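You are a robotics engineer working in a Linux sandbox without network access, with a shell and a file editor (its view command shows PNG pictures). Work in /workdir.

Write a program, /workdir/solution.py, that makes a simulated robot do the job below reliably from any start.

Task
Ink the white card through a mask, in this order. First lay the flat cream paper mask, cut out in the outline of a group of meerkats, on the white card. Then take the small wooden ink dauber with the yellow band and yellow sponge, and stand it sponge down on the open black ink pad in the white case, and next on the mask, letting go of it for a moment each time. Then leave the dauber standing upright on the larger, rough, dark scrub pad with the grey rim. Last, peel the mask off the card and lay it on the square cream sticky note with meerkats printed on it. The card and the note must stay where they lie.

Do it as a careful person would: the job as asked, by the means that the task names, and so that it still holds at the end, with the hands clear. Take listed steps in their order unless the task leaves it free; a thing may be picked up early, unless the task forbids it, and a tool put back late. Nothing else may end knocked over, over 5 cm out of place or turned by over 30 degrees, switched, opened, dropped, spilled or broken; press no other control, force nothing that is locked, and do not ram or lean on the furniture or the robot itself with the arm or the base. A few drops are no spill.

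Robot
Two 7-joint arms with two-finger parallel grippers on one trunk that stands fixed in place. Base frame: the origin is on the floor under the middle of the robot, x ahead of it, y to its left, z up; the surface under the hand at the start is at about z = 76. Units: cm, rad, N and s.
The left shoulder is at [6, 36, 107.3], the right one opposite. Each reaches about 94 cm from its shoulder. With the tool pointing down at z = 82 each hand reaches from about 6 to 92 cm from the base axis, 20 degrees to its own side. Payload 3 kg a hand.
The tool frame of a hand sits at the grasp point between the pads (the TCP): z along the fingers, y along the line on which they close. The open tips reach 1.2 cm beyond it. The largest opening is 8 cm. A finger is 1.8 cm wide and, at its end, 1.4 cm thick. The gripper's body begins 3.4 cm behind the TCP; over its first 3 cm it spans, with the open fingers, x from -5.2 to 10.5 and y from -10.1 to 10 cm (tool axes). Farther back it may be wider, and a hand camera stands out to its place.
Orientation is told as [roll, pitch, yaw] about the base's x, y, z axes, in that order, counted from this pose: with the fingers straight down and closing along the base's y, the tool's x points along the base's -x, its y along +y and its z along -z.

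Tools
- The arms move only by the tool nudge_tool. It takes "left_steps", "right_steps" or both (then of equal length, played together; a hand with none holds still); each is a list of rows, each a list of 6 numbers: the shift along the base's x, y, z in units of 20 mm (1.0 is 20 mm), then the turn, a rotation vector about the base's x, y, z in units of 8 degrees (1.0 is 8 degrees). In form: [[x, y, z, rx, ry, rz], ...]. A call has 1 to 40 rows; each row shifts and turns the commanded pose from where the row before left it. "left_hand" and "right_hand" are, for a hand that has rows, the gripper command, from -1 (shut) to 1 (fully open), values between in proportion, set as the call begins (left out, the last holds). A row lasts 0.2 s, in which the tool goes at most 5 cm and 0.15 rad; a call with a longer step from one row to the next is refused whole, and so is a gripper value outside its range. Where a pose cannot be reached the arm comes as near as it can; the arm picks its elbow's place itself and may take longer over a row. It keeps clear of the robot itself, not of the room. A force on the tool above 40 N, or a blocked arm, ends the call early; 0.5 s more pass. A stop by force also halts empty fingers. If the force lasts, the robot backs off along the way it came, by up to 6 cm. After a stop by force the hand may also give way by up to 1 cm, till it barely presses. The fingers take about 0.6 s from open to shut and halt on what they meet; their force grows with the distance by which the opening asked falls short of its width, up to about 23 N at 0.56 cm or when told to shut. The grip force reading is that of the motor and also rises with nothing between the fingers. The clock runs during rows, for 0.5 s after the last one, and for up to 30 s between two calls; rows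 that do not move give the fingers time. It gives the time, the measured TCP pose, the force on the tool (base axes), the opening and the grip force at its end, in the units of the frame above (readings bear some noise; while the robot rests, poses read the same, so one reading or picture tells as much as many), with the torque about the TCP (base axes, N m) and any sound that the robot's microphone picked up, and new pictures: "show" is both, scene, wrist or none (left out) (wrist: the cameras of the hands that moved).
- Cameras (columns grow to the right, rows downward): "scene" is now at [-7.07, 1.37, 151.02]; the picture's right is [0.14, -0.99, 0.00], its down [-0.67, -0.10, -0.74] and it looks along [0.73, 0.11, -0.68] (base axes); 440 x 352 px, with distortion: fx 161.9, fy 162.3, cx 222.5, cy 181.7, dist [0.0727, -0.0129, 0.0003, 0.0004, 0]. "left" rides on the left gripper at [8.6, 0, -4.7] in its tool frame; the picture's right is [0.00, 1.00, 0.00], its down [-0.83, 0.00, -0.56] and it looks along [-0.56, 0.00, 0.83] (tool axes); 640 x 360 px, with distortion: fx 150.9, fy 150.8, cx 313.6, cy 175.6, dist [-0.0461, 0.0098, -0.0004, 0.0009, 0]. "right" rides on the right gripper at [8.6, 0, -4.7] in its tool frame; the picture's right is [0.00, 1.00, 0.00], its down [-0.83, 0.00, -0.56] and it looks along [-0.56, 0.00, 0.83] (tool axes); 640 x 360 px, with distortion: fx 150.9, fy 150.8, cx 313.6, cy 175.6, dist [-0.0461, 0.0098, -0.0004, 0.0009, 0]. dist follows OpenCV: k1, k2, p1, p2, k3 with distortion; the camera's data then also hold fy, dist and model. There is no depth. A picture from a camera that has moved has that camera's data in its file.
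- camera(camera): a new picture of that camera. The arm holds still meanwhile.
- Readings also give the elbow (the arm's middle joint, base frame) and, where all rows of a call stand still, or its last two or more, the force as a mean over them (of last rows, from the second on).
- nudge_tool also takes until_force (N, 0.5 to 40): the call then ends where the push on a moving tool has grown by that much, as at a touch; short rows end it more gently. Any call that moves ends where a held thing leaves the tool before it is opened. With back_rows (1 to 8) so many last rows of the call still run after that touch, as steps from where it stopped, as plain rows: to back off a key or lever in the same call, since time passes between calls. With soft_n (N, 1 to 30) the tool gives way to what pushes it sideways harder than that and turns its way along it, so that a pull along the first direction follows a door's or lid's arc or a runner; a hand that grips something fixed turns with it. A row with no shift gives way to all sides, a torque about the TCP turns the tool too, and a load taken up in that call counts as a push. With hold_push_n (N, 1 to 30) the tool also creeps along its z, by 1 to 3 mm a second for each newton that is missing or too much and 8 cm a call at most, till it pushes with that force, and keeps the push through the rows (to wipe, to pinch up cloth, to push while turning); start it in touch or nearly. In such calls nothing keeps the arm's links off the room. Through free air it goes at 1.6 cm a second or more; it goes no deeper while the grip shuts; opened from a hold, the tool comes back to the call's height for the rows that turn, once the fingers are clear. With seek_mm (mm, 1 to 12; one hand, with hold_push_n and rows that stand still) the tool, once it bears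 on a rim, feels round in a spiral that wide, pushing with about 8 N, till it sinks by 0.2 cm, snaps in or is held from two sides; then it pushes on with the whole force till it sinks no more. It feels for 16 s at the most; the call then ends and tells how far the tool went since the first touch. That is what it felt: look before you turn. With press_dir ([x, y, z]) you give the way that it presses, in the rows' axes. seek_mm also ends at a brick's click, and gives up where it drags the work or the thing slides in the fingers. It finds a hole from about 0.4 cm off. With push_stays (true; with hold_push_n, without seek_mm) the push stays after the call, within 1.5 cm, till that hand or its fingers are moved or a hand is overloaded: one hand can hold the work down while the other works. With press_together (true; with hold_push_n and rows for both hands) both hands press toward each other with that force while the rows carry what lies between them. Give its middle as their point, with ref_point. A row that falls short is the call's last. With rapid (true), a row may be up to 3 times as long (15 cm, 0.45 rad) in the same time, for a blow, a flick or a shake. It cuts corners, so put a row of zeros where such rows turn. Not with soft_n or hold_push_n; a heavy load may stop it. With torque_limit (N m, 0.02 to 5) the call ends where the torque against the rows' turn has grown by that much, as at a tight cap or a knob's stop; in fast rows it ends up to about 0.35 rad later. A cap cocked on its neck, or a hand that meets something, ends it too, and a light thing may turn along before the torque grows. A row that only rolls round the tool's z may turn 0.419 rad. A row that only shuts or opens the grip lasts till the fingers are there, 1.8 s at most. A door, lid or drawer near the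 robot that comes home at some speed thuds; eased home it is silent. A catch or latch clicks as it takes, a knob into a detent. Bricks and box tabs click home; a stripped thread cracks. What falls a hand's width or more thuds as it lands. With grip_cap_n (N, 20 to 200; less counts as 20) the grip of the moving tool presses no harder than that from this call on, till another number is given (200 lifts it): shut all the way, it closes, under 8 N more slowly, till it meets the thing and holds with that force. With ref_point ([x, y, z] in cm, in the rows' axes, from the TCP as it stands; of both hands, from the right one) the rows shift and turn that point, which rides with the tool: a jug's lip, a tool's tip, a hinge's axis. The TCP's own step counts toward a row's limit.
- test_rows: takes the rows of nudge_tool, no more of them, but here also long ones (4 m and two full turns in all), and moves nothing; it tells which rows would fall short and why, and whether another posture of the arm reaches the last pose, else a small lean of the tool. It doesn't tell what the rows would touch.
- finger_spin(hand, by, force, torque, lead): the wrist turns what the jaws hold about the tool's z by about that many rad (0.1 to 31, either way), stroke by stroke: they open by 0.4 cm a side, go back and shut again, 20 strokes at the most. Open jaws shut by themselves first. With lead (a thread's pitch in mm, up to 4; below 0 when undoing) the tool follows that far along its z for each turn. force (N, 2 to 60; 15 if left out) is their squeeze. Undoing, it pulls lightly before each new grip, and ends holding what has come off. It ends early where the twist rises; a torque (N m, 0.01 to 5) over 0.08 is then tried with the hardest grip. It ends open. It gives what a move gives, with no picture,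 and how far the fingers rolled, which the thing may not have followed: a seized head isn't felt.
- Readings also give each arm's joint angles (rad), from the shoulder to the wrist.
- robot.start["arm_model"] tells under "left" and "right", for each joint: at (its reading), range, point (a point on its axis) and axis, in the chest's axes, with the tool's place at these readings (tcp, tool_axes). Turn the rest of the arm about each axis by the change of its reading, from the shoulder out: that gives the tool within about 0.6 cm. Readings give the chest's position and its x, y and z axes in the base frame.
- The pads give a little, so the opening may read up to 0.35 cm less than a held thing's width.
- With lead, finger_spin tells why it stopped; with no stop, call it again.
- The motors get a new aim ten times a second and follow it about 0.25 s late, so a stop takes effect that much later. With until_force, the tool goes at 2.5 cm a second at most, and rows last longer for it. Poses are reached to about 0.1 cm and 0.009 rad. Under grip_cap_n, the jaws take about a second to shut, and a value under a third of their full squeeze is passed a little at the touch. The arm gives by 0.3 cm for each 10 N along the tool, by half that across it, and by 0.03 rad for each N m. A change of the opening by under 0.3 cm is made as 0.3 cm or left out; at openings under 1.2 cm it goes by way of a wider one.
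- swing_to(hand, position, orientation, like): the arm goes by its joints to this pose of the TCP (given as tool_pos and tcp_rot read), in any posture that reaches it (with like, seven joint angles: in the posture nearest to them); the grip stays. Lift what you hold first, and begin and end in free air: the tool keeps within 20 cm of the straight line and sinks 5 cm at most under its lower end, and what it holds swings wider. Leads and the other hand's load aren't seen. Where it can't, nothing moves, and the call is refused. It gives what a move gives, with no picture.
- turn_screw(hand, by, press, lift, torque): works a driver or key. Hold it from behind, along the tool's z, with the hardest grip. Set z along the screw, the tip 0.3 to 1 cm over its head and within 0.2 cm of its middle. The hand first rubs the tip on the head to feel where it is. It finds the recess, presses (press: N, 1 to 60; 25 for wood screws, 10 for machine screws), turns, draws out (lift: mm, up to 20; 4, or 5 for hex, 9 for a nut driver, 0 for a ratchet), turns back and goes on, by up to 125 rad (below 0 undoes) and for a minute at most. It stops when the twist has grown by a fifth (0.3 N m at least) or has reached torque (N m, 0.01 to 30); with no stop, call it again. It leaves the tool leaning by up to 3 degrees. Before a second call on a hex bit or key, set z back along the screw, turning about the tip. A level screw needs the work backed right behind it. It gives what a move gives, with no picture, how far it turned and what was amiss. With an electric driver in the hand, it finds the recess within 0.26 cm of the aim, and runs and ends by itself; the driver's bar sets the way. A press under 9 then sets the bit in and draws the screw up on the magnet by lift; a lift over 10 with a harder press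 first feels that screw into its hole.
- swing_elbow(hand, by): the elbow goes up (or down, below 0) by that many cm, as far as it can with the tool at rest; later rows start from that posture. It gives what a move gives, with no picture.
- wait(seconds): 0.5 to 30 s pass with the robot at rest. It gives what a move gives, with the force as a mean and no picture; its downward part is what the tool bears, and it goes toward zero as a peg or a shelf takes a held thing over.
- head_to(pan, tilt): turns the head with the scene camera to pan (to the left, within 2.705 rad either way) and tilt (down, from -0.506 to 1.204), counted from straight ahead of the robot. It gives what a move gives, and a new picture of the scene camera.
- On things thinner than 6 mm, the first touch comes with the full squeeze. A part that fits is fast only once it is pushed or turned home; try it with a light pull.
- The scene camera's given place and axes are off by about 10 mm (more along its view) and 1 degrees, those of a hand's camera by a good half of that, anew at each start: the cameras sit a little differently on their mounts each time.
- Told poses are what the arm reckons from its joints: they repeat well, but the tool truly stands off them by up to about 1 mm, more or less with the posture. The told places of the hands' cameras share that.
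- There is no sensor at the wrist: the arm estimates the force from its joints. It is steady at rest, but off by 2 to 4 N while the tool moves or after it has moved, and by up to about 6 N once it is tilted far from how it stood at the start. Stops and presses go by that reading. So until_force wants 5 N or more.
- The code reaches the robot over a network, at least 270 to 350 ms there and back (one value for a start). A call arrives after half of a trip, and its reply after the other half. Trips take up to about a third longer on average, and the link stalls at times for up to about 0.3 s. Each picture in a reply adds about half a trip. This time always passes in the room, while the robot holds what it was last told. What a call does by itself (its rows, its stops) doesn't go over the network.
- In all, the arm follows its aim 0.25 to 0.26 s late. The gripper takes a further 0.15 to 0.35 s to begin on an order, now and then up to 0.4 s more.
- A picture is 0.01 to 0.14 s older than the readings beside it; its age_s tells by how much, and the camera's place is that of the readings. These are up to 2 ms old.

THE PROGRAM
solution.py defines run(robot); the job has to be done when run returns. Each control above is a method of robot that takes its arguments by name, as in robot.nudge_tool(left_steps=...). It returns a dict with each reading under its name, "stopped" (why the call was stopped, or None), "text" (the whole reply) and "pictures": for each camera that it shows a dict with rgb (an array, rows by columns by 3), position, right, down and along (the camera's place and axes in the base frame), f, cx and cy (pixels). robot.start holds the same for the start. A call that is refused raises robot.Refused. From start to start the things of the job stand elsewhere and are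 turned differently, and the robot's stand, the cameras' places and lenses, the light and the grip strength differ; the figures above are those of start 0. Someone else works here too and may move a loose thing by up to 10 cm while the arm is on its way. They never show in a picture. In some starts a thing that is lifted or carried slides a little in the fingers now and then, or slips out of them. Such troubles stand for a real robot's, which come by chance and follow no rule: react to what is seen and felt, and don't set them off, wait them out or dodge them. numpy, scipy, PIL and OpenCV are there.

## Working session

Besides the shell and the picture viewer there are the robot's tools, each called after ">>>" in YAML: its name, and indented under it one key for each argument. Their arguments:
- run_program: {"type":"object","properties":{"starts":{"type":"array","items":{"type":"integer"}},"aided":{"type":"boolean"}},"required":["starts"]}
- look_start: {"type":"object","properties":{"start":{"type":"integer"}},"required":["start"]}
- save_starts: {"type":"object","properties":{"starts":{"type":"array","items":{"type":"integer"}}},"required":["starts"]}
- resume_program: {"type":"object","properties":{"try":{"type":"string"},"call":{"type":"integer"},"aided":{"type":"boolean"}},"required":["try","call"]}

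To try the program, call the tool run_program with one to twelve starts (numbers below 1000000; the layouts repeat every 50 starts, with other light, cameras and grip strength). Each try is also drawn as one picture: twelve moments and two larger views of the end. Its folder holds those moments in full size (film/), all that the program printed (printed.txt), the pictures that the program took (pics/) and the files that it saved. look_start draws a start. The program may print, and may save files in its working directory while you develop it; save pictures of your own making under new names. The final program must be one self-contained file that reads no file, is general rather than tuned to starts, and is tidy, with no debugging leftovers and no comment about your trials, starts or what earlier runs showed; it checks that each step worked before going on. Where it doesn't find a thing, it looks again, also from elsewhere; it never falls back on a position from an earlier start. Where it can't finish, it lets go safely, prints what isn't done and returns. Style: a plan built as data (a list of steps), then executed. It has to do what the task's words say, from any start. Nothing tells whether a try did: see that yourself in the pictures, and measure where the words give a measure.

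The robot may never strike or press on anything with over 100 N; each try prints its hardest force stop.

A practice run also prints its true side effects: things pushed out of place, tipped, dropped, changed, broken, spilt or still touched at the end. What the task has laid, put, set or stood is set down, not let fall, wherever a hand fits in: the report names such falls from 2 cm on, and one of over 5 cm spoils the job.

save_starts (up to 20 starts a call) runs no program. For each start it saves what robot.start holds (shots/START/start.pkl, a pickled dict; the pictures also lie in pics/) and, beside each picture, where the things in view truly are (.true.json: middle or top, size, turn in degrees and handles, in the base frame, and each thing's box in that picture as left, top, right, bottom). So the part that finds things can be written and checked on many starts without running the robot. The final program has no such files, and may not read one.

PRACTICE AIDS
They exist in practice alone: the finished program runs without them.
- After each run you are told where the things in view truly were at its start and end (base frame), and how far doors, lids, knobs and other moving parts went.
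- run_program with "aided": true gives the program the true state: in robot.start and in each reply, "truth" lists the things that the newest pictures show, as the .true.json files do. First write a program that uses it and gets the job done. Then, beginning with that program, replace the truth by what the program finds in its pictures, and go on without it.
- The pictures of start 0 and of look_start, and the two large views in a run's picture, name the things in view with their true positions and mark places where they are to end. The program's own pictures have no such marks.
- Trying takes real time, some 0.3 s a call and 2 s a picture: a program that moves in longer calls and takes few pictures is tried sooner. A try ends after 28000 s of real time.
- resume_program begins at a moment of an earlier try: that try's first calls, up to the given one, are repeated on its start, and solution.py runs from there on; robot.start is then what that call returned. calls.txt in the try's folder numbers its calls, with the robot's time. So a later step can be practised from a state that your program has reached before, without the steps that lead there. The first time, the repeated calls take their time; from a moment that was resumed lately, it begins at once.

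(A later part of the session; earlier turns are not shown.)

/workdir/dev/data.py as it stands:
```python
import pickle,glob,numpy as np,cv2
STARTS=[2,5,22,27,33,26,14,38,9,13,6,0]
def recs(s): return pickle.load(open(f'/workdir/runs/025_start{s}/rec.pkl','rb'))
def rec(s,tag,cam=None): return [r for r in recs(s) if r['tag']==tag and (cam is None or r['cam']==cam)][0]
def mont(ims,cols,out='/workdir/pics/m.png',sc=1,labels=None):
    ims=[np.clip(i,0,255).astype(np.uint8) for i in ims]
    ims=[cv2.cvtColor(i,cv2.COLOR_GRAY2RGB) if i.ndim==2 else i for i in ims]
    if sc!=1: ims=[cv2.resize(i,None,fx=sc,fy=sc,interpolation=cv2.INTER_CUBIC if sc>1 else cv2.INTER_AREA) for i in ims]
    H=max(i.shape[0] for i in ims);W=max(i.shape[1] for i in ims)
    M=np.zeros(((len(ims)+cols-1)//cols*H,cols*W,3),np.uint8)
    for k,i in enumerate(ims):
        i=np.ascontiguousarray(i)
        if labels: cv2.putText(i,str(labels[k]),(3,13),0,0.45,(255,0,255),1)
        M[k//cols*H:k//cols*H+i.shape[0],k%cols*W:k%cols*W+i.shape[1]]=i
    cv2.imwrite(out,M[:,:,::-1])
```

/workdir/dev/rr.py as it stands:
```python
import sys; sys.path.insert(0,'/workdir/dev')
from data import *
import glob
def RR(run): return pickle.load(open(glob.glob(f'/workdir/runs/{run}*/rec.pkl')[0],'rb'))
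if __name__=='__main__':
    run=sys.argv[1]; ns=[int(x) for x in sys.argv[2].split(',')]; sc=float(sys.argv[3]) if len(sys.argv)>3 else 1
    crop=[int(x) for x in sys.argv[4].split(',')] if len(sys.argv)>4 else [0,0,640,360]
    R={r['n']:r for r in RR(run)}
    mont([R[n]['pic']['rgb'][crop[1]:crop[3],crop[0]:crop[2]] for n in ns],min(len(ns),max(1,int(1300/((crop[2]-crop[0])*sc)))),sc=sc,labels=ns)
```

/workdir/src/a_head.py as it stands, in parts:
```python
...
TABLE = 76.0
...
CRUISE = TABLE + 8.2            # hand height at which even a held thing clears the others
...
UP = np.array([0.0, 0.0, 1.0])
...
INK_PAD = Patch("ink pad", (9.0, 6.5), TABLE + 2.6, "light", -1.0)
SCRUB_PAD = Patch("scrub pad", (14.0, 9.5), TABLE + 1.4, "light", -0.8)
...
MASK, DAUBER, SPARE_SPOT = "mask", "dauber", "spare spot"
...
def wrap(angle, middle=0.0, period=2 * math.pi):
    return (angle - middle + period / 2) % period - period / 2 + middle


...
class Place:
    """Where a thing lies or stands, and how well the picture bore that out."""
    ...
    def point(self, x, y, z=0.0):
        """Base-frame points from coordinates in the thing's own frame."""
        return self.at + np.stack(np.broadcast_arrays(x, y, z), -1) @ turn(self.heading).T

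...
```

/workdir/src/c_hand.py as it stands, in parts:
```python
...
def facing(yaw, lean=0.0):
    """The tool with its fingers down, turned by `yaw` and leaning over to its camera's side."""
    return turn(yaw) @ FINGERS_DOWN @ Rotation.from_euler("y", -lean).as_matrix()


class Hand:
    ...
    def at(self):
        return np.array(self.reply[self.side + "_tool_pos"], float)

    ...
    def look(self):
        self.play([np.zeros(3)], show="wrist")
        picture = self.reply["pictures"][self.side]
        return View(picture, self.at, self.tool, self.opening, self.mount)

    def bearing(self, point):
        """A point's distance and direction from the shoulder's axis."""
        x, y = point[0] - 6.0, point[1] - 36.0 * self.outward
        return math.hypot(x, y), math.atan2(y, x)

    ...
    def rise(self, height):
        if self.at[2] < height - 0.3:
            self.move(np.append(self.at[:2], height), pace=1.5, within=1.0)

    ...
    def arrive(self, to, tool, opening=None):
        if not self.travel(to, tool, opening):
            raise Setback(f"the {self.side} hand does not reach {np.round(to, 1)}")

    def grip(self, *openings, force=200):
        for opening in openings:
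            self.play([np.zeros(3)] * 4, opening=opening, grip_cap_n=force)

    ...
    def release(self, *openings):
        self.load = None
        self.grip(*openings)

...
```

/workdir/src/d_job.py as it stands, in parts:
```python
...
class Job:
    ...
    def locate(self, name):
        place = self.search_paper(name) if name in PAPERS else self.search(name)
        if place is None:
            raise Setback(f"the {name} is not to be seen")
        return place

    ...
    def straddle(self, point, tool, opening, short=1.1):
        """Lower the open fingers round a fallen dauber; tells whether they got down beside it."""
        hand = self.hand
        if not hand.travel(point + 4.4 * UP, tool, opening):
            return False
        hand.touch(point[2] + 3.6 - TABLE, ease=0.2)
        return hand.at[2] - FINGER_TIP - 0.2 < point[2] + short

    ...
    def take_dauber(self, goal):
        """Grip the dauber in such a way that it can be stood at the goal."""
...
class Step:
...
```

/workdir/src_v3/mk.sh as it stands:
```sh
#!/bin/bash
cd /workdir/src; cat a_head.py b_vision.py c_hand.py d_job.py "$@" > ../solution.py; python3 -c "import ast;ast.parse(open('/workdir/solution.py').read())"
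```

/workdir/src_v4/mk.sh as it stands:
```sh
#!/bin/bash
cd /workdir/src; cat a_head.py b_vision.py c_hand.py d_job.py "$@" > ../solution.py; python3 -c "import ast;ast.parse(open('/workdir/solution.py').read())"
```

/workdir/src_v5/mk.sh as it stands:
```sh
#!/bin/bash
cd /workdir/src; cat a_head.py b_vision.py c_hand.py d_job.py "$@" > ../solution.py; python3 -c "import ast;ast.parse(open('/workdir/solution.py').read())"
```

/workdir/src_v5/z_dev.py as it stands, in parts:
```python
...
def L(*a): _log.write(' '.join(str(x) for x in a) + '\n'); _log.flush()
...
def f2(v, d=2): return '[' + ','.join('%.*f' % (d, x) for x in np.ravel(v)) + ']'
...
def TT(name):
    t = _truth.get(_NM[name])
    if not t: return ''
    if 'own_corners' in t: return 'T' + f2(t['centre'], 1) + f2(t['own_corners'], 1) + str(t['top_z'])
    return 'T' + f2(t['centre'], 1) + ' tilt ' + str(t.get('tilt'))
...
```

>>> run_program:
  starts: [74,75]
  aided: true

```text
start 74: the program ran to its end; ended at 774 s after 384 calls; force stops 0; side effects: none; picture: runs/070_start74/film.png
truly, at the start (base frame, cm): flat meerkat mask middle [41.4, 0.0, 76.0], its own corners [[40.0, 3.4, 76.0], [40.0, -3.4, 76.0], [43.9, -1.2, 76.0], [44.1, -0.1, 76.0]], 100% lying open; white stamped card middle [55.9, 5.5, 76.3], its own corners [[50.8, 11.9, 76.3], [50.8, -0.8, 76.3], [61.0, -0.8, 76.3], [61.0, 11.9, 76.3]], 100% lying open; yellow ink dauber middle [37.1, -15.6, 78.5], turned -92.0 degrees; black ink pad middle [69.3, -16.2, 77.7], turned -84.0 degrees; stamp scrub pad middle [40.3, 32.6, 76.7], turned -156.0 degrees; stamped sticky note middle [53.8, -9.3, 76.5], its own corners [[50.0, -5.5, 76.3], [50.0, -13.1, 76.3], [57.6, -13.1, 76.8], [57.5, -5.5, 76.8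]], 100% lying open; meerkat stamp middle [69.1, 9.4, 78.3], turned -87.0 degrees; large acrylic block middle [69.8, 8.9, 77.1], turned -86.0 degrees; ink pad lid middle [69.3, -16.2, 76.7], turned -84.0 degrees; grid paper pad middle [61.7, -2.1, 76.1], turned -90.0 degrees; blue cap middle [71.0, 43.0, 77.6], turned -90.0 degrees; blue ink cube middle [71.0, 43.0, 76.8], turned -90.0 degrees; cream card middle [51.5, -46.0, 76.0], its own corners [[47.5, -41.0, 76.0], [48.1, -51.4, 76.0], [55.5, -51.1, 76.0], [54.9, -40.6, 76.0]], 100% lying open; lid of the red ink pad middle [64.7, -45.0, 77.7], turned to -0.0 degrees (shut 0.0, open 170.0); red ink pad middle [65.0, -45.0, 76.7], turned -90.0 degrees; small acrylic block middle [87.0, 20.0, 76.8], turned -95.0 degrees
truly, at the end (base frame, cm): flat meerkat mask middle [41.4, 0.0, 76.0], its own corners [[40.0, 3.4, 76.0], [40.0, -3.4, 76.0], [43.9, -1.2, 76.0], [44.1, -0.1, 76.0]], 100% lying open; white stamped card middle [55.9, 5.5, 76.3], its own corners [[50.8, 11.9, 76.3], [50.8, -0.8, 76.3], [61.0, -0.8, 76.3], [61.0, 11.9, 76.3]], 100% lying open; yellow ink dauber middle [39.7, 33.0, 79.9], turned 18.0 degrees; black ink pad middle [69.3, -16.2, 77.7], turned -84.0 degrees; stamp scrub pad middle [40.3, 32.6, 76.7], turned -156.0 degrees; stamped sticky note middle [53.8, -9.3, 76.5], its own corners [[50.0, -5.5, 76.3], [50.0, -13.1, 76.3], [57.6, -13.1, 76.8], [57.5, -5.5, 76.8]], 100% lying open; cream card middle [51.5, -46.0, 76.0], its own corners [[47.5, -41.0, 76.0], [48.1, -51.4, 76.0], [55.5, -51.1, 76.0], [54.9, -40.6, 76.0]], 100% lying open; lid of the red ink pad middle [64.7, -45.0, 77.7], turned to -0.0 degrees (shut 0.0, open 170.0); red ink pad middle [65.0, -45.0, 76.7], turned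 -90.0 degrees; blue card middle [51.0, -60.0, 76.0], its own corners [[47.7, -54.5, 76.0], [46.9, -65.0, 76.0], [54.3, -65.5, 76.0], [55.0, -55.0, 76.0]], 100% lying open; blue cap middle [71.0, 43.0, 77.6], turned -90.0 degrees; red cap middle [69.0, 50.0, 77.6], turned -90.0 degrees; blue ink cube middle [71.0, 43.0, 76.8], turned -90.0 degrees; red ink cube middle [69.0, 50.0, 76.8], turned -90.0 degrees; lid of the blue ink pad middle [64.7, -60.0, 77.7], turned to -0.0 degrees (shut 0.0, open 170.0); blue ink pad middle [65.0, -60.0, 76.7], turned -90.0 degrees
truly, parts that move: lid of the red ink pad turns from 0 (shut) to 170 (open) degrees: -0 at the start, -0 to -0 on the way, -0 at the end; lid of the blue ink pad turns from 0 (shut) to 170 (open) degrees: -0 at the start, -0 to -0 on the way, -0 at the end

start 75: the program ran to its end; ended at 665 s after 351 calls; force stops 0; side effects: none; picture: runs/070_start75/film.png
truly, at the start (base frame, cm): flat meerkat mask middle [41.4, 5.0, 76.0], its own corners [[40.0, 8.4, 76.0], [40.0, 1.6, 76.0], [43.9, 3.8, 76.0], [44.1, 4.9, 76.0]], 100% lying open; white stamped card middle [55.9, 10.5, 76.3], its own corners [[50.8, 16.9, 76.3], [50.8, 4.2, 76.3], [61.0, 4.2, 76.3], [61.0, 16.9, 76.3]], 100% lying open; yellow ink dauber middle [51.1, -24.9, 78.5], turned 2.0 degrees; black ink pad middle [69.3, -11.2, 77.7], turned -84.0 degrees; stamp scrub pad middle [24.6, 10.2, 76.7], turned -85.0 degrees; stamped sticky note middle [53.8, -4.3, 76.5], its own corners [[50.0, -0.5, 76.3], [50.0, -8.1, 76.3], [57.6, -8.1, 76.8], [57.5, -0.5, 76.8]], 100% lying open; meerkat stamp middle [69.1, 14.4, 78.3], turned -87.0 degrees; large acrylic block middle [69.8, 13.9, 77.1], turned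 -86.0 degrees; ink pad lid middle [69.3, -11.2, 76.7], turned -84.0 degrees; lid of the red ink pad middle [64.7, -40.0, 77.7], turned to -0.0 degrees (shut 0.0, open 170.0); blue cap middle [71.0, 48.0, 77.6], turned -90.0 degrees; red ink pad middle [65.0, -40.0, 76.7], turned -90.0 degrees; grid paper pad middle [61.7, 2.9, 76.1], turned -90.0 degrees; blue ink cube middle [71.0, 48.0, 76.8], turned -90.0 degrees; small acrylic block middle [87.0, 25.0, 76.8], turned -95.0 degrees; cream card middle [51.5, -41.0, 76.0], its own corners [[47.5, -36.0, 76.0], [48.1, -46.4, 76.0], [55.5, -46.1, 76.0], [54.9, -35.6, 76.0]], 100% lying open
truly, at the end (base frame, cm): flat meerkat mask middle [41.4, 5.0, 76.0], its own corners [[40.0, 8.4, 76.0], [40.0, 1.6, 76.0], [43.9, 3.8, 76.0], [44.1, 4.9, 76.0]], 100% lying open; white stamped card middle [55.9, 10.5, 76.3], its own corners [[50.8, 16.9, 76.3], [50.8, 4.2, 76.3], [61.0, 4.2, 76.3], [61.0, 16.9, 76.3]], 100% lying open; yellow ink dauber middle [24.5, 10.9, 79.9], turned -177.0 degrees; black ink pad middle [69.3, -11.2, 77.7], turned -84.0 degrees; stamp scrub pad middle [24.6, 10.2, 76.7], turned -85.0 degrees; stamped sticky note middle [53.8, -4.3, 76.5], its own corners [[50.0, -0.5, 76.3], [50.0, -8.1, 76.3], [57.6, -8.1, 76.8], [57.5, -0.5, 76.8]], 100% lying open; cream card middle [51.5, -41.0, 76.0], its own corners [[47.5, -36.0, 76.0], [48.1, -46.4, 76.0], [55.5, -46.1, 76.0], [54.9, -35.6, 76.0]], 100% lying open; blue card middle [51.0, -55.0, 76.0], its own corners [[47.7, -49.5, 76.0], [46.9, -60.0, 76.0], [54.3, -60.5, 76.0], [55.0, -50.0, 76.0]], 100% lying open; lid of the red ink pad middle [64.7, -40.0, 77.7], turned to -0.0 degrees (shut 0.0, open 170.0); red ink pad middle [65.0, -40.0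, 76.7], turned -90.0 degrees; lid of the blue ink pad middle [64.7, -55.0, 77.7], turned to -0.0 degrees (shut 0.0, open 170.0); blue ink pad middle [65.0, -55.0, 76.7], turned -90.0 degrees; blue cap middle [71.0, 48.0, 77.6], turned -90.0 degrees; blue ink cube middle [71.0, 48.0, 76.8], turned -90.0 degrees; red cap middle [69.0, 55.0, 77.6], turned -90.0 degrees; red ink cube middle [69.0, 55.0, 76.8], turned -90.0 degrees
truly, parts that move: lid of the red ink pad turns from 0 (shut) to 170 (open) degrees: -0 at the start, -0 to -0 on the way, -0 at the end; lid of the blue ink pad turns from 0 (shut) to 170 (open) degrees: -0 at the start, -0 to -0 on the way, -0 at the end
```

```bash
cd /workdir; for s in 74 75; do echo "### $s"; grep -E '^DROP|^!!|straddle|gripped|^== .* recover|dauber none|FALLEN' runs/070_start$s/log.txt | cut -c1-120; done
```

```text
### 74
#18 spot dauber none T[37.1,-15.6,78.5] tilt 0
#44 gripped w1.80
DROPPED [35.02,25.55,77.40] T[30.6,21.8,77.0] tilt 92
== 50 recover
#57 spot dauber [30.41,21.86,76.00] 217.0 s0.97 FALLEN T[30.6,21.8,77.0] tilt 92
#61 spot dauber [30.56,21.93,76.00] 217.0 s0.97 FALLEN T[30.6,21.8,77.0] tilt 92
#70 straddle True 1.66
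#72 gripped w1.71
#105 gripped w1.80
DROPPED [38.96,25.74,77.40] T[41.6,20.7,77.0] tilt 92
== 111 recover
#116 spot dauber [41.57,20.72,76.00] 294.0 s0.97 FALLEN T[41.6,20.7,77.0] tilt 92
#118 spot dauber [41.56,20.73,76.00] 294.0 s0.96 FALLEN T[41.6,20.7,77.0] tilt 92
#123 straddle True 1.64
#125 gripped w1.71
#159 gripped w1.77
DROPPED [33.73,27.66,77.40] T[30.8,21.8,77.0] tilt 92
== 166 recover
#173 spot dauber [30.77,21.82,76.00] 246.0 s0.97 FALLEN T[30.8,21.8,77.0] tilt 92
#179 spot dauber [30.76,21.83,76.00] 246.0 s0.97 FALLEN T[30.8,21.8,77.0] tilt 92
#188 straddle True 1.71
#190 gripped w1.71
#223 gripped w1.80
DROPPED [43.48,27.59,77.40] T[52.7,24.6,77.0] tilt 92
== 229 recover
#234 spot dauber [52.84,24.51,76.00] 297.0 s0.96 FALLEN T[52.7,24.6,77.0] tilt 92
#236 spot dauber [52.75,24.63,76.00] 297.0 s0.96 FALLEN T[52.7,24.6,77.0] tilt 92
#241 straddle True 1.72
#243 gripped w1.71
#277 gripped w1.77
DROPPED [37.22,25.48,77.40] T[38.2,18.3,77.0] tilt 92
== 284 recover
#291 spot dauber [38.17,18.23,76.00] 277.0 s0.96 FALLEN T[38.2,18.3,77.0] tilt 92
#294 spot dauber [38.19,18.27,76.00] 277.0 s0.96 FALLEN T[38.2,18.3,77.0] tilt 92
#299 straddle True 1.63
#301 gripped w1.67
#335 gripped w1.80
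DROPPED [38.55,26.13,77.40] T[41.7,20.6,77.0] tilt 92
== 341 recover
#347 spot dauber [41.77,20.62,76.00] 294.0 s0.96 FALLEN T[41.7,20.6,77.0] tilt 92
#349 spot dauber [41.76,20.65,76.00] 294.0 s0.96 FALLEN T[41.7,20.6,77.0] tilt 92
#354 straddle True 1.65
#356 gripped w1.71
### 75
#53 gripped w1.80
DROPPED [31.05,4.74,77.40] T[36.8,4.3,77.0] tilt 92
== 58 recover
#63 spot dauber [36.78,4.49,76.00] -3.0 s0.94 FALLEN T[36.8,4.3,77.0] tilt 92
#65 spot dauber [36.76,4.48,76.00] -3.0 s0.93 FALLEN T[36.8,4.3,77.0] tilt 92
#69 straddle True 1.62
#71 gripped w1.67
#105 gripped w1.78
DROPPED [30.71,7.00,77.40] T[34.3,12.3,77.0] tilt 92
== 111 recover
#116 spot dauber [34.33,12.39,76.00] 57.0 s0.94 FALLEN T[34.3,12.3,77.0] tilt 92
#118 spot dauber [34.22,12.34,76.00] 57.0 s0.96 FALLEN T[34.3,12.3,77.0] tilt 92
#122 straddle True 1.64
#124 gripped w1.67
#156 gripped w1.78
DROPPED [30.81,4.01,77.40] T[31.5,3.5,78.5] tilt 0
== 162 recover
#172 gripped w1.78
#204 gripped w1.78
DROPPED [30.63,4.65,77.40] T[35.7,5.1,77.0] tilt 92
== 210 recover
#215 spot dauber [35.70,5.25,76.00] 6.0 s0.94 FALLEN T[35.7,5.1,77.0] tilt 92
#217 spot dauber [35.63,5.23,76.00] 6.0 s0.92 FALLEN T[35.7,5.1,77.0] tilt 92
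#221 straddle True 1.62
#223 gripped w1.69
#257 gripped w1.78
DROPPED [30.74,7.74,77.40] T[35.5,7.4,77.0] tilt 92
== 263 recover
#268 spot dauber [35.57,7.52,76.00] -6.0 s0.95 FALLEN T[35.5,7.4,77.0] tilt 92
#270 spot dauber [35.54,7.56,76.00] -3.0 s0.93 FALLEN T[35.5,7.4,77.0] tilt 92
#274 straddle True 1.62
#276 gripped w1.69
#310 gripped w1.78
DROPPED [30.34,6.76,77.40] T[36.5,7.2,77.0] tilt 92
== 316 recover
#321 spot dauber [36.50,7.30,76.00] 6.0 s0.93 FALLEN T[36.5,7.2,77.0] tilt 92
#323 spot dauber [36.43,7.32,76.00] 6.0 s0.92 FALLEN T[36.5,7.2,77.0] tilt 92
#327 straddle True 1.65
#329 gripped w1.67
```

```bash
cd /workdir; cat > src/y_rim.py <<'EOF'

def _drop(job, patch, k):
    hand = job.hand
    rng = np.random.default_rng(int(hand.robot.start['left_tool_pos'][0] * 100) + k)
    pad = job.locate(patch.name)
    dauber = job.locate(DAUBER)
    if not dauber.fallen:
        p = np.array([40, 0, TABLE]) if hand.side == 'right' else np.array([40, -3, TABLE])
        p[1] = job.seen[MASK].at[1] + 12 * hand.outward
        job.take_dauber(Place(p))
        hand.arrive(p + 5.0 * UP, facing(hand.yaw, -0.7)); hand.release(4.0); hand.rise(CRUISE + 2)
        job.seen[DAUBER] = Place(p); dauber = job.locate(DAUBER)
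    tool = facing(wrap(dauber.heading, hand.yaw, math.pi))
    job.straddle(dauber.at, tool, 3.2); hand.grip(0.0); hand.load = DAUBER; job.grasp = (0, 1.6)
    half = np.array(patch.size) / 2 + 0.5 + (rng.uniform(0.4, 1.3) if k % 3 < 2 else 1.1)
    for _ in range(99):
        u = rng.uniform(-0.6, 0.6); s = rng.choice([-1, 1]); ax = rng.random() < 0.5
        p = pad.point(s * half[0], u * half[1]) if ax else pad.point(u * half[0], s * half[1])
        if np.dot(p - pad.at, job.seen[MASK].at + [14, 0, 0] - pad.at) > 0 and 36 < hand.bearing(p)[0] < 75: break
    heading = pad.heading + (0 if ax else math.pi / 2) + (rng.uniform(-0.7, 0.7) if k % 3 < 2 else math.pi / 2)
    yaw = wrap(heading, hand.yaw + (k % 2 - 0.5) * 2, math.pi)
    hand.arrive(np.append(p[:2], patch.z + 1.75), facing(yaw))
    hand.release(2.0, 3.0); hand.rise(CRUISE + 2)
    job.seen[DAUBER] = Place(np.append(p[:2], TABLE))
    job.hand.look(); L('DROPPED', f2(p), TT('dauber'))
def _rim(patch, side, n):
    out = [Step('mask', 'right', Job.make_room)]
    for k in range(n):
        out += [Step('drop', side, _drop, (patch, k), 3), Step('recover', side, Job.stand_dauber, (patch.name,), 5)]
    return out
_run2 = run
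def run(robot):
    global PLAN
    PLAN = _rim(SCRUB_PAD, 'left', 6) if _WHICH == 0 else _rim(INK_PAD, 'right', 6)
    _run2(robot)
_WHICH = 0
EOF
cd src; ./mk.sh z_dev.py y_rim.py
```

```text
(no output)
```

>>> run_program:
  starts: [64]
  aided: true

```text
start 64: the program ran to its end; ended at 690 s after 342 calls; force stops 3, the hardest at 40 N; side effects: yellow dauber tipped; picture: runs/071_start64/film.png
truly, at the start (base frame, cm): flat meerkat mask middle [41.4, 5.0, 76.0], its own corners [[40.0, 8.4, 76.0], [40.0, 1.6, 76.0], [43.9, 3.8, 76.0], [44.1, 4.9, 76.0]], 100% lying open; white stamped card middle [55.9, 10.5, 76.3], its own corners [[50.8, 16.9, 76.3], [50.8, 4.2, 76.3], [61.0, 4.2, 76.3], [61.0, 16.9, 76.3]], 100% lying open; yellow ink dauber middle [23.6, -10.3, 78.5], turned 51.0 degrees; black ink pad middle [69.3, -11.2, 77.7], turned -84.0 degrees; stamp scrub pad middle [50.9, 36.5, 76.7], turned 30.0 degrees; stamped sticky note middle [53.8, -4.3, 76.5], its own corners [[50.0, -0.5, 76.3], [50.0, -8.1, 76.3], [57.6, -8.1, 76.8], [57.5, -0.5, 76.8]], 100% lying open; ink pad lid middle [69.3, -11.2, 76.7], turned -84.0 degrees; grid paper pad middle [61.7, 2.9, 76.1], turned -90.0 degrees; meerkat stamp middle [69.1, 14.4, 78.3], turned -87.0 degrees; large acrylic block middle [69.8, 13.9, 77.1], turned -86.0 degrees; cream card middle [51.5, -41.0, 76.0], its own corners [[47.5, -36.0, 76.0], [48.1, -46.4, 76.0], [55.5, -46.1, 76.0], [54.9, -35.6, 76.0]], 100% lying open; lid of the red ink pad middle [64.7, -40.0, 77.7], turned to -0.0 degrees (shut 0.0, open 170.0); red ink pad middle [65.0, -40.0, 76.7], turned -90.0 degrees; blue cap middle [71.0, 48.0, 77.6], turned -90.0 degrees; blue ink cube middle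 [71.0, 48.0, 76.8], turned -90.0 degrees; small acrylic block middle [87.0, 25.0, 76.8], turned -95.0 degrees
truly, at the end (base frame, cm): flat meerkat mask middle [41.4, 5.0, 76.0], its own corners [[40.0, 8.4, 76.0], [40.0, 1.6, 76.0], [43.9, 3.8, 76.0], [44.1, 4.9, 76.0]], 100% lying open; white stamped card middle [56.2, 10.5, 76.3], its own corners [[51.3, 17.0, 76.3], [51.1, 4.3, 76.3], [61.2, 4.1, 76.3], [61.4, 16.8, 76.3]], 100% lying open; yellow ink dauber middle [44.4, 0.6, 77.0], turned -10.0 degrees; black ink pad middle [69.4, -11.2, 77.7], turned -84.0 degrees; stamp scrub pad middle [50.9, 36.5, 76.7], turned 30.0 degrees; stamped sticky note middle [53.9, -4.3, 76.5], its own corners [[50.2, -0.5, 76.3], [50.2, -8.1, 76.3], [57.7, -8.0, 76.8], [57.7, -0.4, 76.8]], 100% lying open; cream card middle [51.5, -41.0, 76.0], its own corners [[47.5, -36.0, 76.0], [48.1, -46.4, 76.0], [55.5, -46.1, 76.0], [54.9, -35.6, 76.0]], 100% lying open; blue card middle [51.0, -55.0, 76.0], its own corners [[47.7, -49.5, 76.0], [46.9, -60.0, 76.0], [54.3, -60.5, 76.0], [55.0, -50.0, 76.0]], 100% lying open; lid of the red ink pad middle [64.7, -40.0, 77.7], turned to -0.0 degrees (shut 0.0, open 170.0); red ink pad middle [65.0, -40.0, 76.7], turned -90.0 degrees; lid of the blue ink pad middle [64.7, -55.0, 77.7], turned to -0.0 degrees (shut 0.0, open 170.0); blue ink pad middle [65.0, -55.0, 76.7], turned -90.0 degrees; blue cap middle [71.0, 48.0, 77.6], turned -90.0 degrees; blue ink cube middle [71.0, 48.0, 76.8], turned -90.0 degrees; red cap middle [69.0, 55.0, 77.6], turned -90.0 degrees; red ink cube middle [69.0, 55.0, 76.8], turned -90.0 degrees
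truly, parts that move: lid of the red ink pad turns from 0 (shut) to 170 (open) degrees: -0 at the start, -0 to -0 on the way, -0 at the end; lid of the blue ink pad turns from 0 (shut) to 170 (open) degrees: -0 at the start, -0 to -0 on the way, -0 at the end
drop: the dauber slipped out of the fingers
recover: the dauber slipped out of the fingers
recover: the dauber slipped out of the fingers
recover: the dauber slipped out of the fingers
recover: the dauber slipped out of the fingers
recover: the left hand was stopped in row 2 (left hand): the force on the tool passed its limit at 40 N (the readings are from after the stop); the commanded pose is now the measured one
recover: the dauber slipped out of the fingers
Not done: recover; drop; recover; drop; recover; drop; recover; drop; recover
```

```bash
cd /workdir; grep -E '^DROP|^!!|straddle|gripped|^== .* recover|dauber none|FALLEN' runs/071_start64/log.txt | cut -c1-120; sed -i 's/^_WHICH = 0/_WHICH = 1/' src/y_rim.py; cd src; ./mk.sh z_dev.py y_rim.py
```

```text
#18 spot dauber none T[23.6,-10.3,78.5] tilt 0
#47 gripped w1.79
#54 spot dauber [40.29,14.52,76.00] 274.0 s0.95 FALLEN T[40.3,14.7,77.0] tilt 92
#58 straddle True 1.36
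!! drop: the dauber slipped out of the fingers
#67 spot dauber [45.54,25.35,76.00] 180.0 s0.93 FALLEN T[45.7,25.5,77.0] tilt 92
#69 spot dauber [45.59,25.45,76.00] 177.0 s0.92 FALLEN T[45.7,25.5,77.0] tilt 92
#73 straddle True 1.37
DROPPED [55.96,32.54,77.40] T[55.4,32.8,77.8] tilt 117
== 83 recover
#93 spot dauber [55.46,32.58,76.63] 320.0 s0.95 FALLEN T[55.4,32.8,77.8] tilt 117
#105 spot dauber [55.50,32.64,76.63] 320.0 s0.95 FALLEN T[55.4,32.8,77.8] tilt 117
#109 straddle True 1.58
#122 spot dauber [44.09,20.19,76.00] 269.0 s0.94 FALLEN T[44.1,20.4,77.0] tilt 92
#127 straddle True 1.58
#129 gripped w1.68
!! recover: the dauber slipped out of the fingers
#144 spot dauber [48.90,33.32,77.40] 217.0 s0.94 FALLEN T[48.9,33.7,78.4] tilt 92
#146 spot dauber [48.93,33.47,77.40] 217.0 s0.93 FALLEN T[48.9,33.7,78.4] tilt 92
#151 straddle True 1.76
#153 gripped w1.68
#185 gripped w1.79
#192 spot dauber [38.98,15.07,76.00] 266.0 s0.95 FALLEN T[39.0,15.3,77.0] tilt 92
#196 straddle True 1.81
DROPPED [49.90,28.64,77.40] T[50.4,28.3,77.6] tilt 113
== 204 recover
#209 spot dauber [50.51,28.17,76.63] 283.0 s0.96 FALLEN T[50.4,28.3,77.6] tilt 113
#219 spot dauber [50.43,28.18,76.63] 283.0 s0.95 FALLEN T[50.4,28.3,77.6] tilt 113
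#223 straddle True 1.59
!! recover: the dauber slipped out of the fingers
#232 spot dauber [52.18,30.27,76.63] 251.0 s0.95 FALLEN T[52.1,30.5,77.8] tilt 117
#242 spot dauber [52.01,30.24,76.63] 251.0 s0.94 FALLEN T[52.1,30.5,77.8] tilt 117
#246 straddle True 1.64
!! recover: the dauber slipped out of the fingers
#255 spot dauber [43.28,22.93,76.00] 83.0 s0.93 FALLEN T[43.3,23.0,77.0] tilt 92
#259 straddle True 1.65
#261 gripped w1.68
!! recover: the dauber slipped out of the fingers
#270 spot dauber [44.38,26.96,76.00] 77.0 s0.95 FALLEN T[44.3,27.0,77.0] tilt 92
#274 straddle False 2.85
#289 spot dauber [44.32,26.91,76.00] 77.0 s0.94 FALLEN T[44.3,27.0,77.0] tilt 92
!! recover: the left hand was stopped in row 2 (left hand): the force on the tool passed its limit at 40 N (the readings
#298 spot dauber [44.33,26.91,76.00] 77.0 s0.93 FALLEN T[44.3,27.0,77.0] tilt 92
#302 straddle False 2.79
#317 spot dauber [44.36,26.92,76.00] 77.0 s0.93 FALLEN T[44.3,27.0,77.0] tilt 92
#321 straddle False 2.54
#324 spot dauber [44.36,26.88,76.00] 77.0 s0.93 FALLEN T[44.3,27.0,77.0] tilt 92
#328 straddle False 2.79
#331 spot dauber [44.36,26.93,76.00] 77.0 s0.93 FALLEN T[44.3,27.0,77.0] tilt 92
#335 straddle True 1.38
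!! recover: the dauber slipped out of the fingers
!! Not done: recover; drop; recover; drop; recover; drop; recover; drop; recover
```

>>> run_program:
  starts: [64]
  aided: true

```text
start 64: the program ran to its end; ended at 1281 s after 616 calls; force stops 0; side effects: none; picture: runs/072_start64/film.png
truly, at the start (base frame, cm): flat meerkat mask middle [41.4, 5.0, 76.0], its own corners [[40.0, 8.4, 76.0], [40.0, 1.6, 76.0], [43.9, 3.8, 76.0], [44.1, 4.9, 76.0]], 100% lying open; white stamped card middle [55.9, 10.5, 76.3], its own corners [[50.8, 16.9, 76.3], [50.8, 4.2, 76.3], [61.0, 4.2, 76.3], [61.0, 16.9, 76.3]], 100% lying open; yellow ink dauber middle [23.6, -10.3, 78.5], turned 51.0 degrees; black ink pad middle [69.3, -11.2, 77.7], turned -84.0 degrees; stamp scrub pad middle [50.9, 36.5, 76.7], turned 30.0 degrees; stamped sticky note middle [53.8, -4.3, 76.5], its own corners [[50.0, -0.5, 76.3], [50.0, -8.1, 76.3], [57.6, -8.1, 76.8], [57.5, -0.5, 76.8]], 100% lying open; ink pad lid middle [69.3, -11.2, 76.7], turned -84.0 degrees; grid paper pad middle [61.7, 2.9, 76.1], turned -90.0 degrees; meerkat stamp middle [69.1, 14.4, 78.3], turned -87.0 degrees; large acrylic block middle [69.8, 13.9, 77.1], turned -86.0 degrees; cream card middle [51.5, -41.0, 76.0], its own corners [[47.5, -36.0, 76.0], [48.1, -46.4, 76.0], [55.5, -46.1, 76.0], [54.9, -35.6, 76.0]], 100% lying open; lid of the red ink pad middle [64.7, -40.0, 77.7], turned to -0.0 degrees (shut 0.0, open 170.0); red ink pad middle [65.0, -40.0, 76.7], turned -90.0 degrees; blue cap middle [71.0, 48.0, 77.6], turned -90.0 degrees; blue ink cube middle [71.0, 48.0, 76.8], turned -90.0 degrees; small acrylic block middle [87.0, 25.0, 76.8], turned -95.0 degrees
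truly, at the end (base frame, cm): flat meerkat mask middle [41.4, 5.0, 76.0], its own corners [[40.0, 8.4, 76.0], [40.0, 1.6, 76.0], [43.9, 3.8, 76.0], [44.1, 4.9, 76.0]], 100% lying open; white stamped card middle [56.2, 11.0, 76.3], its own corners [[51.1, 17.3, 76.3], [51.1, 4.6, 76.3], [61.2, 4.6, 76.3], [61.3, 17.3, 76.3]], 100% lying open; yellow ink dauber middle [70.1, -9.4, 81.1], turned -99.0 degrees; black ink pad middle [69.8, -10.3, 77.7], turned -84.0 degrees; stamp scrub pad middle [50.9, 36.5, 76.7], turned 30.0 degrees; stamped sticky note middle [54.1, -3.7, 76.5], its own corners [[50.3, 0.1, 76.3], [50.3, -7.5, 76.3], [57.8, -7.5, 76.8], [57.8, 0.1, 76.8]], 100% lying open; cream card middle [51.5, -41.0, 76.0], its own corners [[47.5, -36.0, 76.0], [48.1, -46.4, 76.0], [55.5, -46.1, 76.0], [54.9, -35.6, 76.0]], 100% lying open; blue card middle [51.0, -55.0, 76.0], its own corners [[47.7, -49.5, 76.0], [46.9, -60.0, 76.0], [54.3, -60.5, 76.0], [55.0, -50.0, 76.0]], 100% lying open; lid of the red ink pad middle [64.7, -40.0, 77.7], turned to -0.0 degrees (shut 0.0, open 170.0); red ink pad middle [65.0, -40.0, 76.7], turned -90.0 degrees; lid of the blue ink pad middle [64.7, -55.0, 77.7], turned to -0.0 degrees (shut 0.0, open 170.0); blue ink pad middle [65.0, -55.0, 76.7], turned -90.0 degrees; blue cap middle [71.0, 48.0, 77.6], turned -90.0 degrees; blue ink cube middle [71.0, 48.0, 76.8], turned -90.0 degrees; red cap middle [69.0, 55.0, 77.6], turned -90.0 degrees; disc magnet middle [51.3, 68.6, 77.4], turned -90.0 degrees
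truly, parts that move: lid of the red ink pad turns from 0 (shut) to 170 (open) degrees: -0 at the start, -0 to -0 on the way, -0 at the end; lid of the blue ink pad turns from 0 (shut) to 170 (open) degrees: -0 at the start, -0 to -0 on the way, -0 at the end
drop: the dauber slipped out of the fingers
recover: the fingers do not get round the dauber
drop: the dauber slipped out of the fingers
```

```bash
cd /workdir; grep -E '^DROP|^!!|straddle|gripped|^== .* recover|dauber none|FALLEN' runs/072_start64/log.txt | cut -c1-120 | head -100
```

```text
#18 spot dauber none T[23.6,-10.3,78.5] tilt 0
#42 gripped w1.79
#50 spot dauber [39.97,-4.50,76.00] 89.0 s0.96 FALLEN T[39.8,-4.7,77.0] tilt 92
#52 spot dauber [39.94,-4.58,76.00] 89.0 s0.96 FALLEN T[39.8,-4.7,77.0] tilt 92
#55 straddle True 1.49
DROPPED [69.60,-6.77,78.60] T[69.6,-5.2,78.2] tilt 121
== 63 recover
#68 spot dauber [69.70,-5.47,77.17] 89.0 s0.97 FALLEN T[69.6,-5.2,78.2] tilt 121
#76 spot dauber [69.71,-5.48,77.17] 89.0 s0.97 FALLEN T[69.6,-5.2,78.2] tilt 121
#80 straddle True 1.75
#93 spot dauber [50.03,-20.09,76.00] 91.0 s0.96 FALLEN T[50.0,-20.2,77.1] tilt 90
#98 straddle True 1.93
#100 gripped w1.65
#131 gripped w1.79
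#138 spot dauber [39.31,-5.24,76.00] 91.0 s0.92 FALLEN T[39.2,-5.4,77.0] tilt 92
#142 straddle True 1.47
DROPPED [66.16,-6.51,78.60] T[66.0,-5.8,78.3] tilt 130
== 150 recover
#155 spot dauber [66.16,-6.02,77.43] 271.0 s0.90 FALLEN T[66.0,-5.8,78.3] tilt 130
#163 spot dauber [66.20,-5.87,77.17] 271.0 s0.90 FALLEN T[66.0,-5.8,78.3] tilt 130
#167 straddle True 1.77
#180 spot dauber [43.90,-8.03,76.00] 89.0 s0.91 FALLEN T[43.8,-8.3,77.0] tilt 92
#185 straddle True 1.62
#187 gripped w1.65
#220 gripped w1.79
!! drop: the dauber slipped out of the fingers
#228 spot dauber [39.65,-4.28,76.00] 454.0 s0.90 FALLEN T[39.6,-4.5,77.0] tilt 92
#230 spot dauber [39.65,-4.37,76.00] 94.0 s0.91 FALLEN T[39.6,-4.5,77.0] tilt 92
#233 straddle True 1.40
DROPPED [70.76,-5.87,78.60] T[70.6,-5.1,78.2] tilt 121
== 241 recover
#246 spot dauber none T[70.6,-5.1,78.2] tilt 121
#248 spot dauber [70.55,-4.53,76.00] 17.0 s0.86 FALLEN T[70.6,-5.1,78.2] tilt 121
#253 straddle False 5.72
#262 spot dauber none T[70.6,-5.1,78.2] tilt 121
#264 spot dauber [70.61,-4.64,76.00] 23.0 s0.86 FALLEN T[70.6,-5.1,78.2] tilt 121
#268 straddle False 3.98
#271 spot dauber none T[70.6,-5.1,78.2] tilt 121
#273 spot dauber [70.56,-4.70,76.00] 23.0 s0.86 FALLEN T[70.6,-5.1,78.2] tilt 121
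#277 straddle False 3.43
#280 spot dauber none T[70.5,-5.2,78.2] tilt 121
#282 spot dauber [70.48,-4.78,76.00] 23.0 s0.86 FALLEN T[70.5,-5.2,78.2] tilt 121
#286 straddle False 3.99
#289 spot dauber none T[70.4,-5.0,78.2] tilt 121
#291 spot dauber [70.43,-4.51,76.00] 23.0 s0.86 FALLEN T[70.4,-5.0,78.2] tilt 121
#295 straddle True 4.05
!! recover: the fingers do not get round the dauber
#302 spot dauber [68.53,-0.53,76.00] 14.0 s0.88 FALLEN T[68.3,-0.9,77.3] tilt 92
#304 spot dauber [68.59,-0.66,76.00] 9.0 s0.91 FALLEN T[68.3,-0.9,77.3] tilt 92
#308 straddle False 4.88
#317 spot dauber [68.60,-0.66,76.00] 9.0 s0.91 FALLEN T[68.3,-0.9,77.3] tilt 92
#321 straddle True 1.71
#335 spot dauber [44.95,-11.97,76.00] 94.0 s0.90 FALLEN T[44.9,-12.0,77.0] tilt 92
#340 straddle True 1.92
#342 gripped w1.65
#373 gripped w1.79
#382 spot dauber [39.96,-4.72,76.00] 89.0 s0.91 FALLEN T[39.9,-4.9,77.0] tilt 92
#386 straddle True 1.42
!! drop: the dauber slipped out of the fingers
#393 spot dauber [40.26,-2.24,76.00] 80.0 s0.91 FALLEN T[40.1,-2.4,77.0] tilt 92
#395 spot dauber [40.23,-2.29,76.00] 83.0 s0.90 FALLEN T[40.1,-2.4,77.0] tilt 92
#399 straddle True 1.41
DROPPED [72.63,-5.30,78.60] T[72.7,-4.9,78.4] tilt 133
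== 407 recover
#412 spot dauber [72.93,-4.73,77.17] 266.0 s0.90 FALLEN T[72.7,-4.9,78.4] tilt 133
#420 spot dauber [72.88,-4.82,77.17] 268.0 s0.89 FALLEN T[72.7,-4.9,78.4] tilt 133
#424 straddle True 1.71
#437 spot dauber [49.18,-20.45,76.00] 449.0 s0.87 FALLEN T[49.1,-20.6,77.0] tilt 92
#442 straddle True 1.63
#444 gripped w1.68
#475 gripped w1.79
#482 spot dauber [40.27,-4.62,76.00] 86.0 s0.91 FALLEN T[40.1,-4.8,77.0] tilt 92
#486 straddle True 1.41
DROPPED [64.35,-10.72,78.60] T[63.9,-10.8,78.4] tilt 57
== 494 recover
#499 spot dauber [64.06,-10.72,77.43] 14.0 s0.93 FALLEN T[63.9,-10.8,78.4] tilt 57
#507 spot dauber [64.07,-10.73,77.43] 14.0 s0.92 FALLEN T[63.9,-10.8,78.4] tilt 57
#511 straddle True 1.53
#524 spot dauber [50.04,-23.13,76.00] 449.0 s0.92 FALLEN T[50.0,-23.3,77.0] tilt 92
#529 straddle True 1.65
#531 gripped w1.68
#562 gripped w1.79
#569 spot dauber [39.90,-4.71,76.00] 89.0 s0.92 FALLEN T[39.8,-4.9,77.0] tilt 92
#573 straddle True 1.51
DROPPED [64.30,-11.35,78.60] T[60.8,-12.8,77.3] tilt 92
== 581 recover
#586 spot dauber [60.71,-12.43,76.00] 460.0 s0.87 FALLEN T[60.8,-12.8,77.3] tilt 92
#588 spot dauber [60.86,-12.38,76.00] 460.0 s0.88 FALLEN T[60.8,-12.8,77.3] tilt 92
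#593 straddle True 2.02
#595 gripped w1.68
```

```bash
cd /workdir; sed -n '/^#255/,$p' runs/071_start64/log.txt | sed -E 's/ q\[[^]]*\] e\[[^]]*\]//' | cut -c1-150 | head -48; grep 'passed its' runs/071_start64/log.txt | cut -c1-120; python3 dev/rr.py 071_start64 270,289,324 2 200,40,420,260
```

```text
#255 spot dauber [43.28,22.93,76.00] 83.0 s0.93 FALLEN T[43.3,23.0,77.0] tilt 92
  .256 t523 l3 [43.57,24.81,84.25] [0.002,-0.348,-1.698] F[0,2,2] w3.61 g0  
  .257 t525 l3 [43.50,25.02,80.40] [0.000,-0.344,-1.690] F[0,2,3] w3.61 g0  
  .258 t531 l31 [43.54,25.07,77.46] [-0.002,-0.344,-1.690] F[-1,1,1] w3.61 g0 STOP stopped in row 28 (left hand): the force on the tool passed its lim
  .259 t532 l2 [43.57,25.09,77.65] [0.000,-0.344,-1.688] F[0,-0,-0] w3.61 g0  
#259 straddle True 1.65
  .260 t534 l4 [43.57,25.09,77.65] [0.000,-0.344,-1.688] F[-0,-1,0] w2.60 g0  
  .261 t536 l4 [43.57,25.09,77.64] [0.000,-0.344,-1.688] F[0,-0,0] w1.68 g33  
#261 gripped w1.68
  .262 t538 l5 [43.59,25.14,84.21] [-0.002,-0.344,-1.690] F[0,2,1] w1.79 g1  
  .263 t539 l5 [43.57,25.09,84.53] [0.000,-0.344,-1.690] F[-1,-0,2] w0.00 g25 STOP stopped in row 1 (left hand): the held thing left the tool; the com
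!! recover: the dauber slipped out of the fingers
  .264 t540 l2 [43.57,25.10,87.21] [-0.002,-0.344,-1.688] F[-1,1,2] w0.00 g26  
  .265 t542 l3 [43.54,25.09,91.18] [-0.002,-0.344,-1.690] F[1,2,-0] w0.00 g26  
  .266 t544 lSWING [43.57,25.13,91.16] [0.003,-0.347,-1.691] F[-1,-0,2] w0.00 g26  
  .267 t546 l4 [50.89,33.53,84.90] [-0.007,-0.002,-1.573] F[1,1,2] w0.00 g26  
  .268 t547 l1 [50.86,33.49,84.90] [-0.003,-0.002,-1.572] F[1,1,2] w0.00 g26  
#268 spot scrub pad [50.91,36.47,77.40] 31.0 s0.80 T[50.9,36.5,76.7] 
  .269 t549 l3 [43.55,25.05,84.57] [0.000,0.004,-1.569] F[0,2,4] w0.00 g26  
  .270 t550 l1 [43.57,25.07,84.59] [-0.002,0.000,-1.571] F[-1,1,4] w0.00 g26  
#270 spot dauber [44.38,26.96,76.00] 77.0 s0.95 FALLEN T[44.3,27.0,77.0] tilt 92
  .271 t553 l4 [44.88,28.98,84.20] [0.004,-0.344,-1.799] F[1,0,3] w3.61 g0  
  .272 t554 l3 [44.80,28.87,80.39] [-0.005,-0.346,-1.798] F[0,0,3] w3.61 g0  
  .273 t558 l31 [44.83,28.86,78.64] [-0.005,-0.346,-1.796] F[1,1,1] w3.61 g0 STOP stopped in row 17 (left hand): the force on the tool passed its limi
  .274 t560 l2 [44.80,28.91,78.85] [-0.005,-0.346,-1.796] F[2,-0,2] w3.61 g0  
#274 straddle False 2.85
  .275 t561 l4 [44.80,28.93,84.18] [-0.007,-0.346,-1.796] F[-1,1,2] w3.61 g0  
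  .276 t563 l4 [44.05,24.99,87.51] [0.003,0.000,-1.576] F[-1,2,2] w3.61 g0  
  .277 t564 l1 [44.02,24.99,87.50] [0.002,-0.004,-1.578] F[-1,2,2] w3.61 g0  
  .278 t566 l2 [43.97,18.94,87.55] [0.002,0.003,-1.567] F[-0,2,4] w3.61 g0  
  .279 t566 l1 [43.97,18.97,87.55] [0.002,0.002,-1.566] F[-0,2,4] w3.61 g0  
  .280 t568 l3 [50.05,25.03,87.48] [-0.004,-0.002,-1.569] F[0,2,3] w3.61 g0  
  .281 t569 l1 [50.04,25.01,87.47] [-0.002,0.000,-1.569] F[0,2,3] w3.61 g0  
  .282 t571 l2 [49.98,19.01,87.47] [-0.002,0.002,-1.567] F[1,3,2] w3.61 g0  
  .283 t572 l1 [49.98,18.98,87.47] [-0.001,0.000,-1.569] F[-0,2,2] w3.61 g0  
  .284 t574 l5 [43.99,37.00,87.62] [0.002,0.002,-1.574] F[0,1,3] w3.61 g0  
  .285 t575 l1 [44.01,36.98,87.60] [0.002,0.002,-1.574] F[-0,1,3] w3.61 g0  
  .286 t579 l14 [44.00,-17.11,87.37] [0.000,0.004,-1.572] F[0,2,2] w3.61 g0  
  .287 t580 l1 [43.99,-17.07,87.39] [0.002,-0.001,-1.572] F[-1,1,1] w3.61 g0  
  .288 t583 l12 [44.35,27.02,84.61] [0.002,-0.004,-1.574] F[-1,0,2] w3.61 g0  
  .289 t584 l1 [44.35,26.97,84.59] [0.002,-0.002,-1.573] F[-1,0,2] w3.61 g0  
#289 spot dauber [44.32,26.91,76.00] 77.0 s0.94 FALLEN T[44.3,27.0,77.0] tilt 92
  .290 t586 l2 [44.72,28.56,84.15] [-0.005,0.000,-1.796] F[-1,1,4] w3.30 g0  
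  .291 t588 l3 [44.68,28.62,80.39] [0.002,0.003,-1.794] F[-1,1,4] w3.30 g0  
  .292 t592 l31 [44.73,28.55,78.41] [0.002,0.003,-1.792] F[0,1,3] w3.30 g0 STOP stopped in row 20 (left hand): the force on the tool changed by as muc
  .293 t594 l2 [44.74,28.54,78.40] [0.004,0.003,-1.792] F[1,1,2] w3.28 g0 STOP stopped in row 2 (left hand): the force on the tool passed its limit at
!! recover: the left hand was stopped in row 2 (left hand): the force on the tool passed its limit at 40 N (the readings are from after the stop); the
  .294 t596 l6 [44.77,28.59,87.22] [0.002,0.003,-1.792] F[-0,1,0] w3.30 g0  
  .258 t531 l31 [43.54,25.07,77.46] [-0.002,-0.344,-1.690] F[-1,1,1] w3.61 g0 q[-0.4,0.4,0.7,2.7,0.7,0.2,-2.2] e[24,39,1
  .273 t558 l31 [44.83,28.86,78.64] [-0.005,-0.346,-1.796] F[1,1,1] w3.61 g0 q[0.5,0.3,-0.4,2.6,1.0,0.5,-2.6] e[22,30,13
  .293 t594 l2 [44.74,28.54,78.40] [0.004,0.003,-1.792] F[1,1,2] w3.28 g0 q[0.5,0.3,-0.2,2.7,0.3,0.2,-1.8] e[21,30,136] 
!! recover: the left hand was stopped in row 2 (left hand): the force on the tool passed its limit at 40 N (the readings
```

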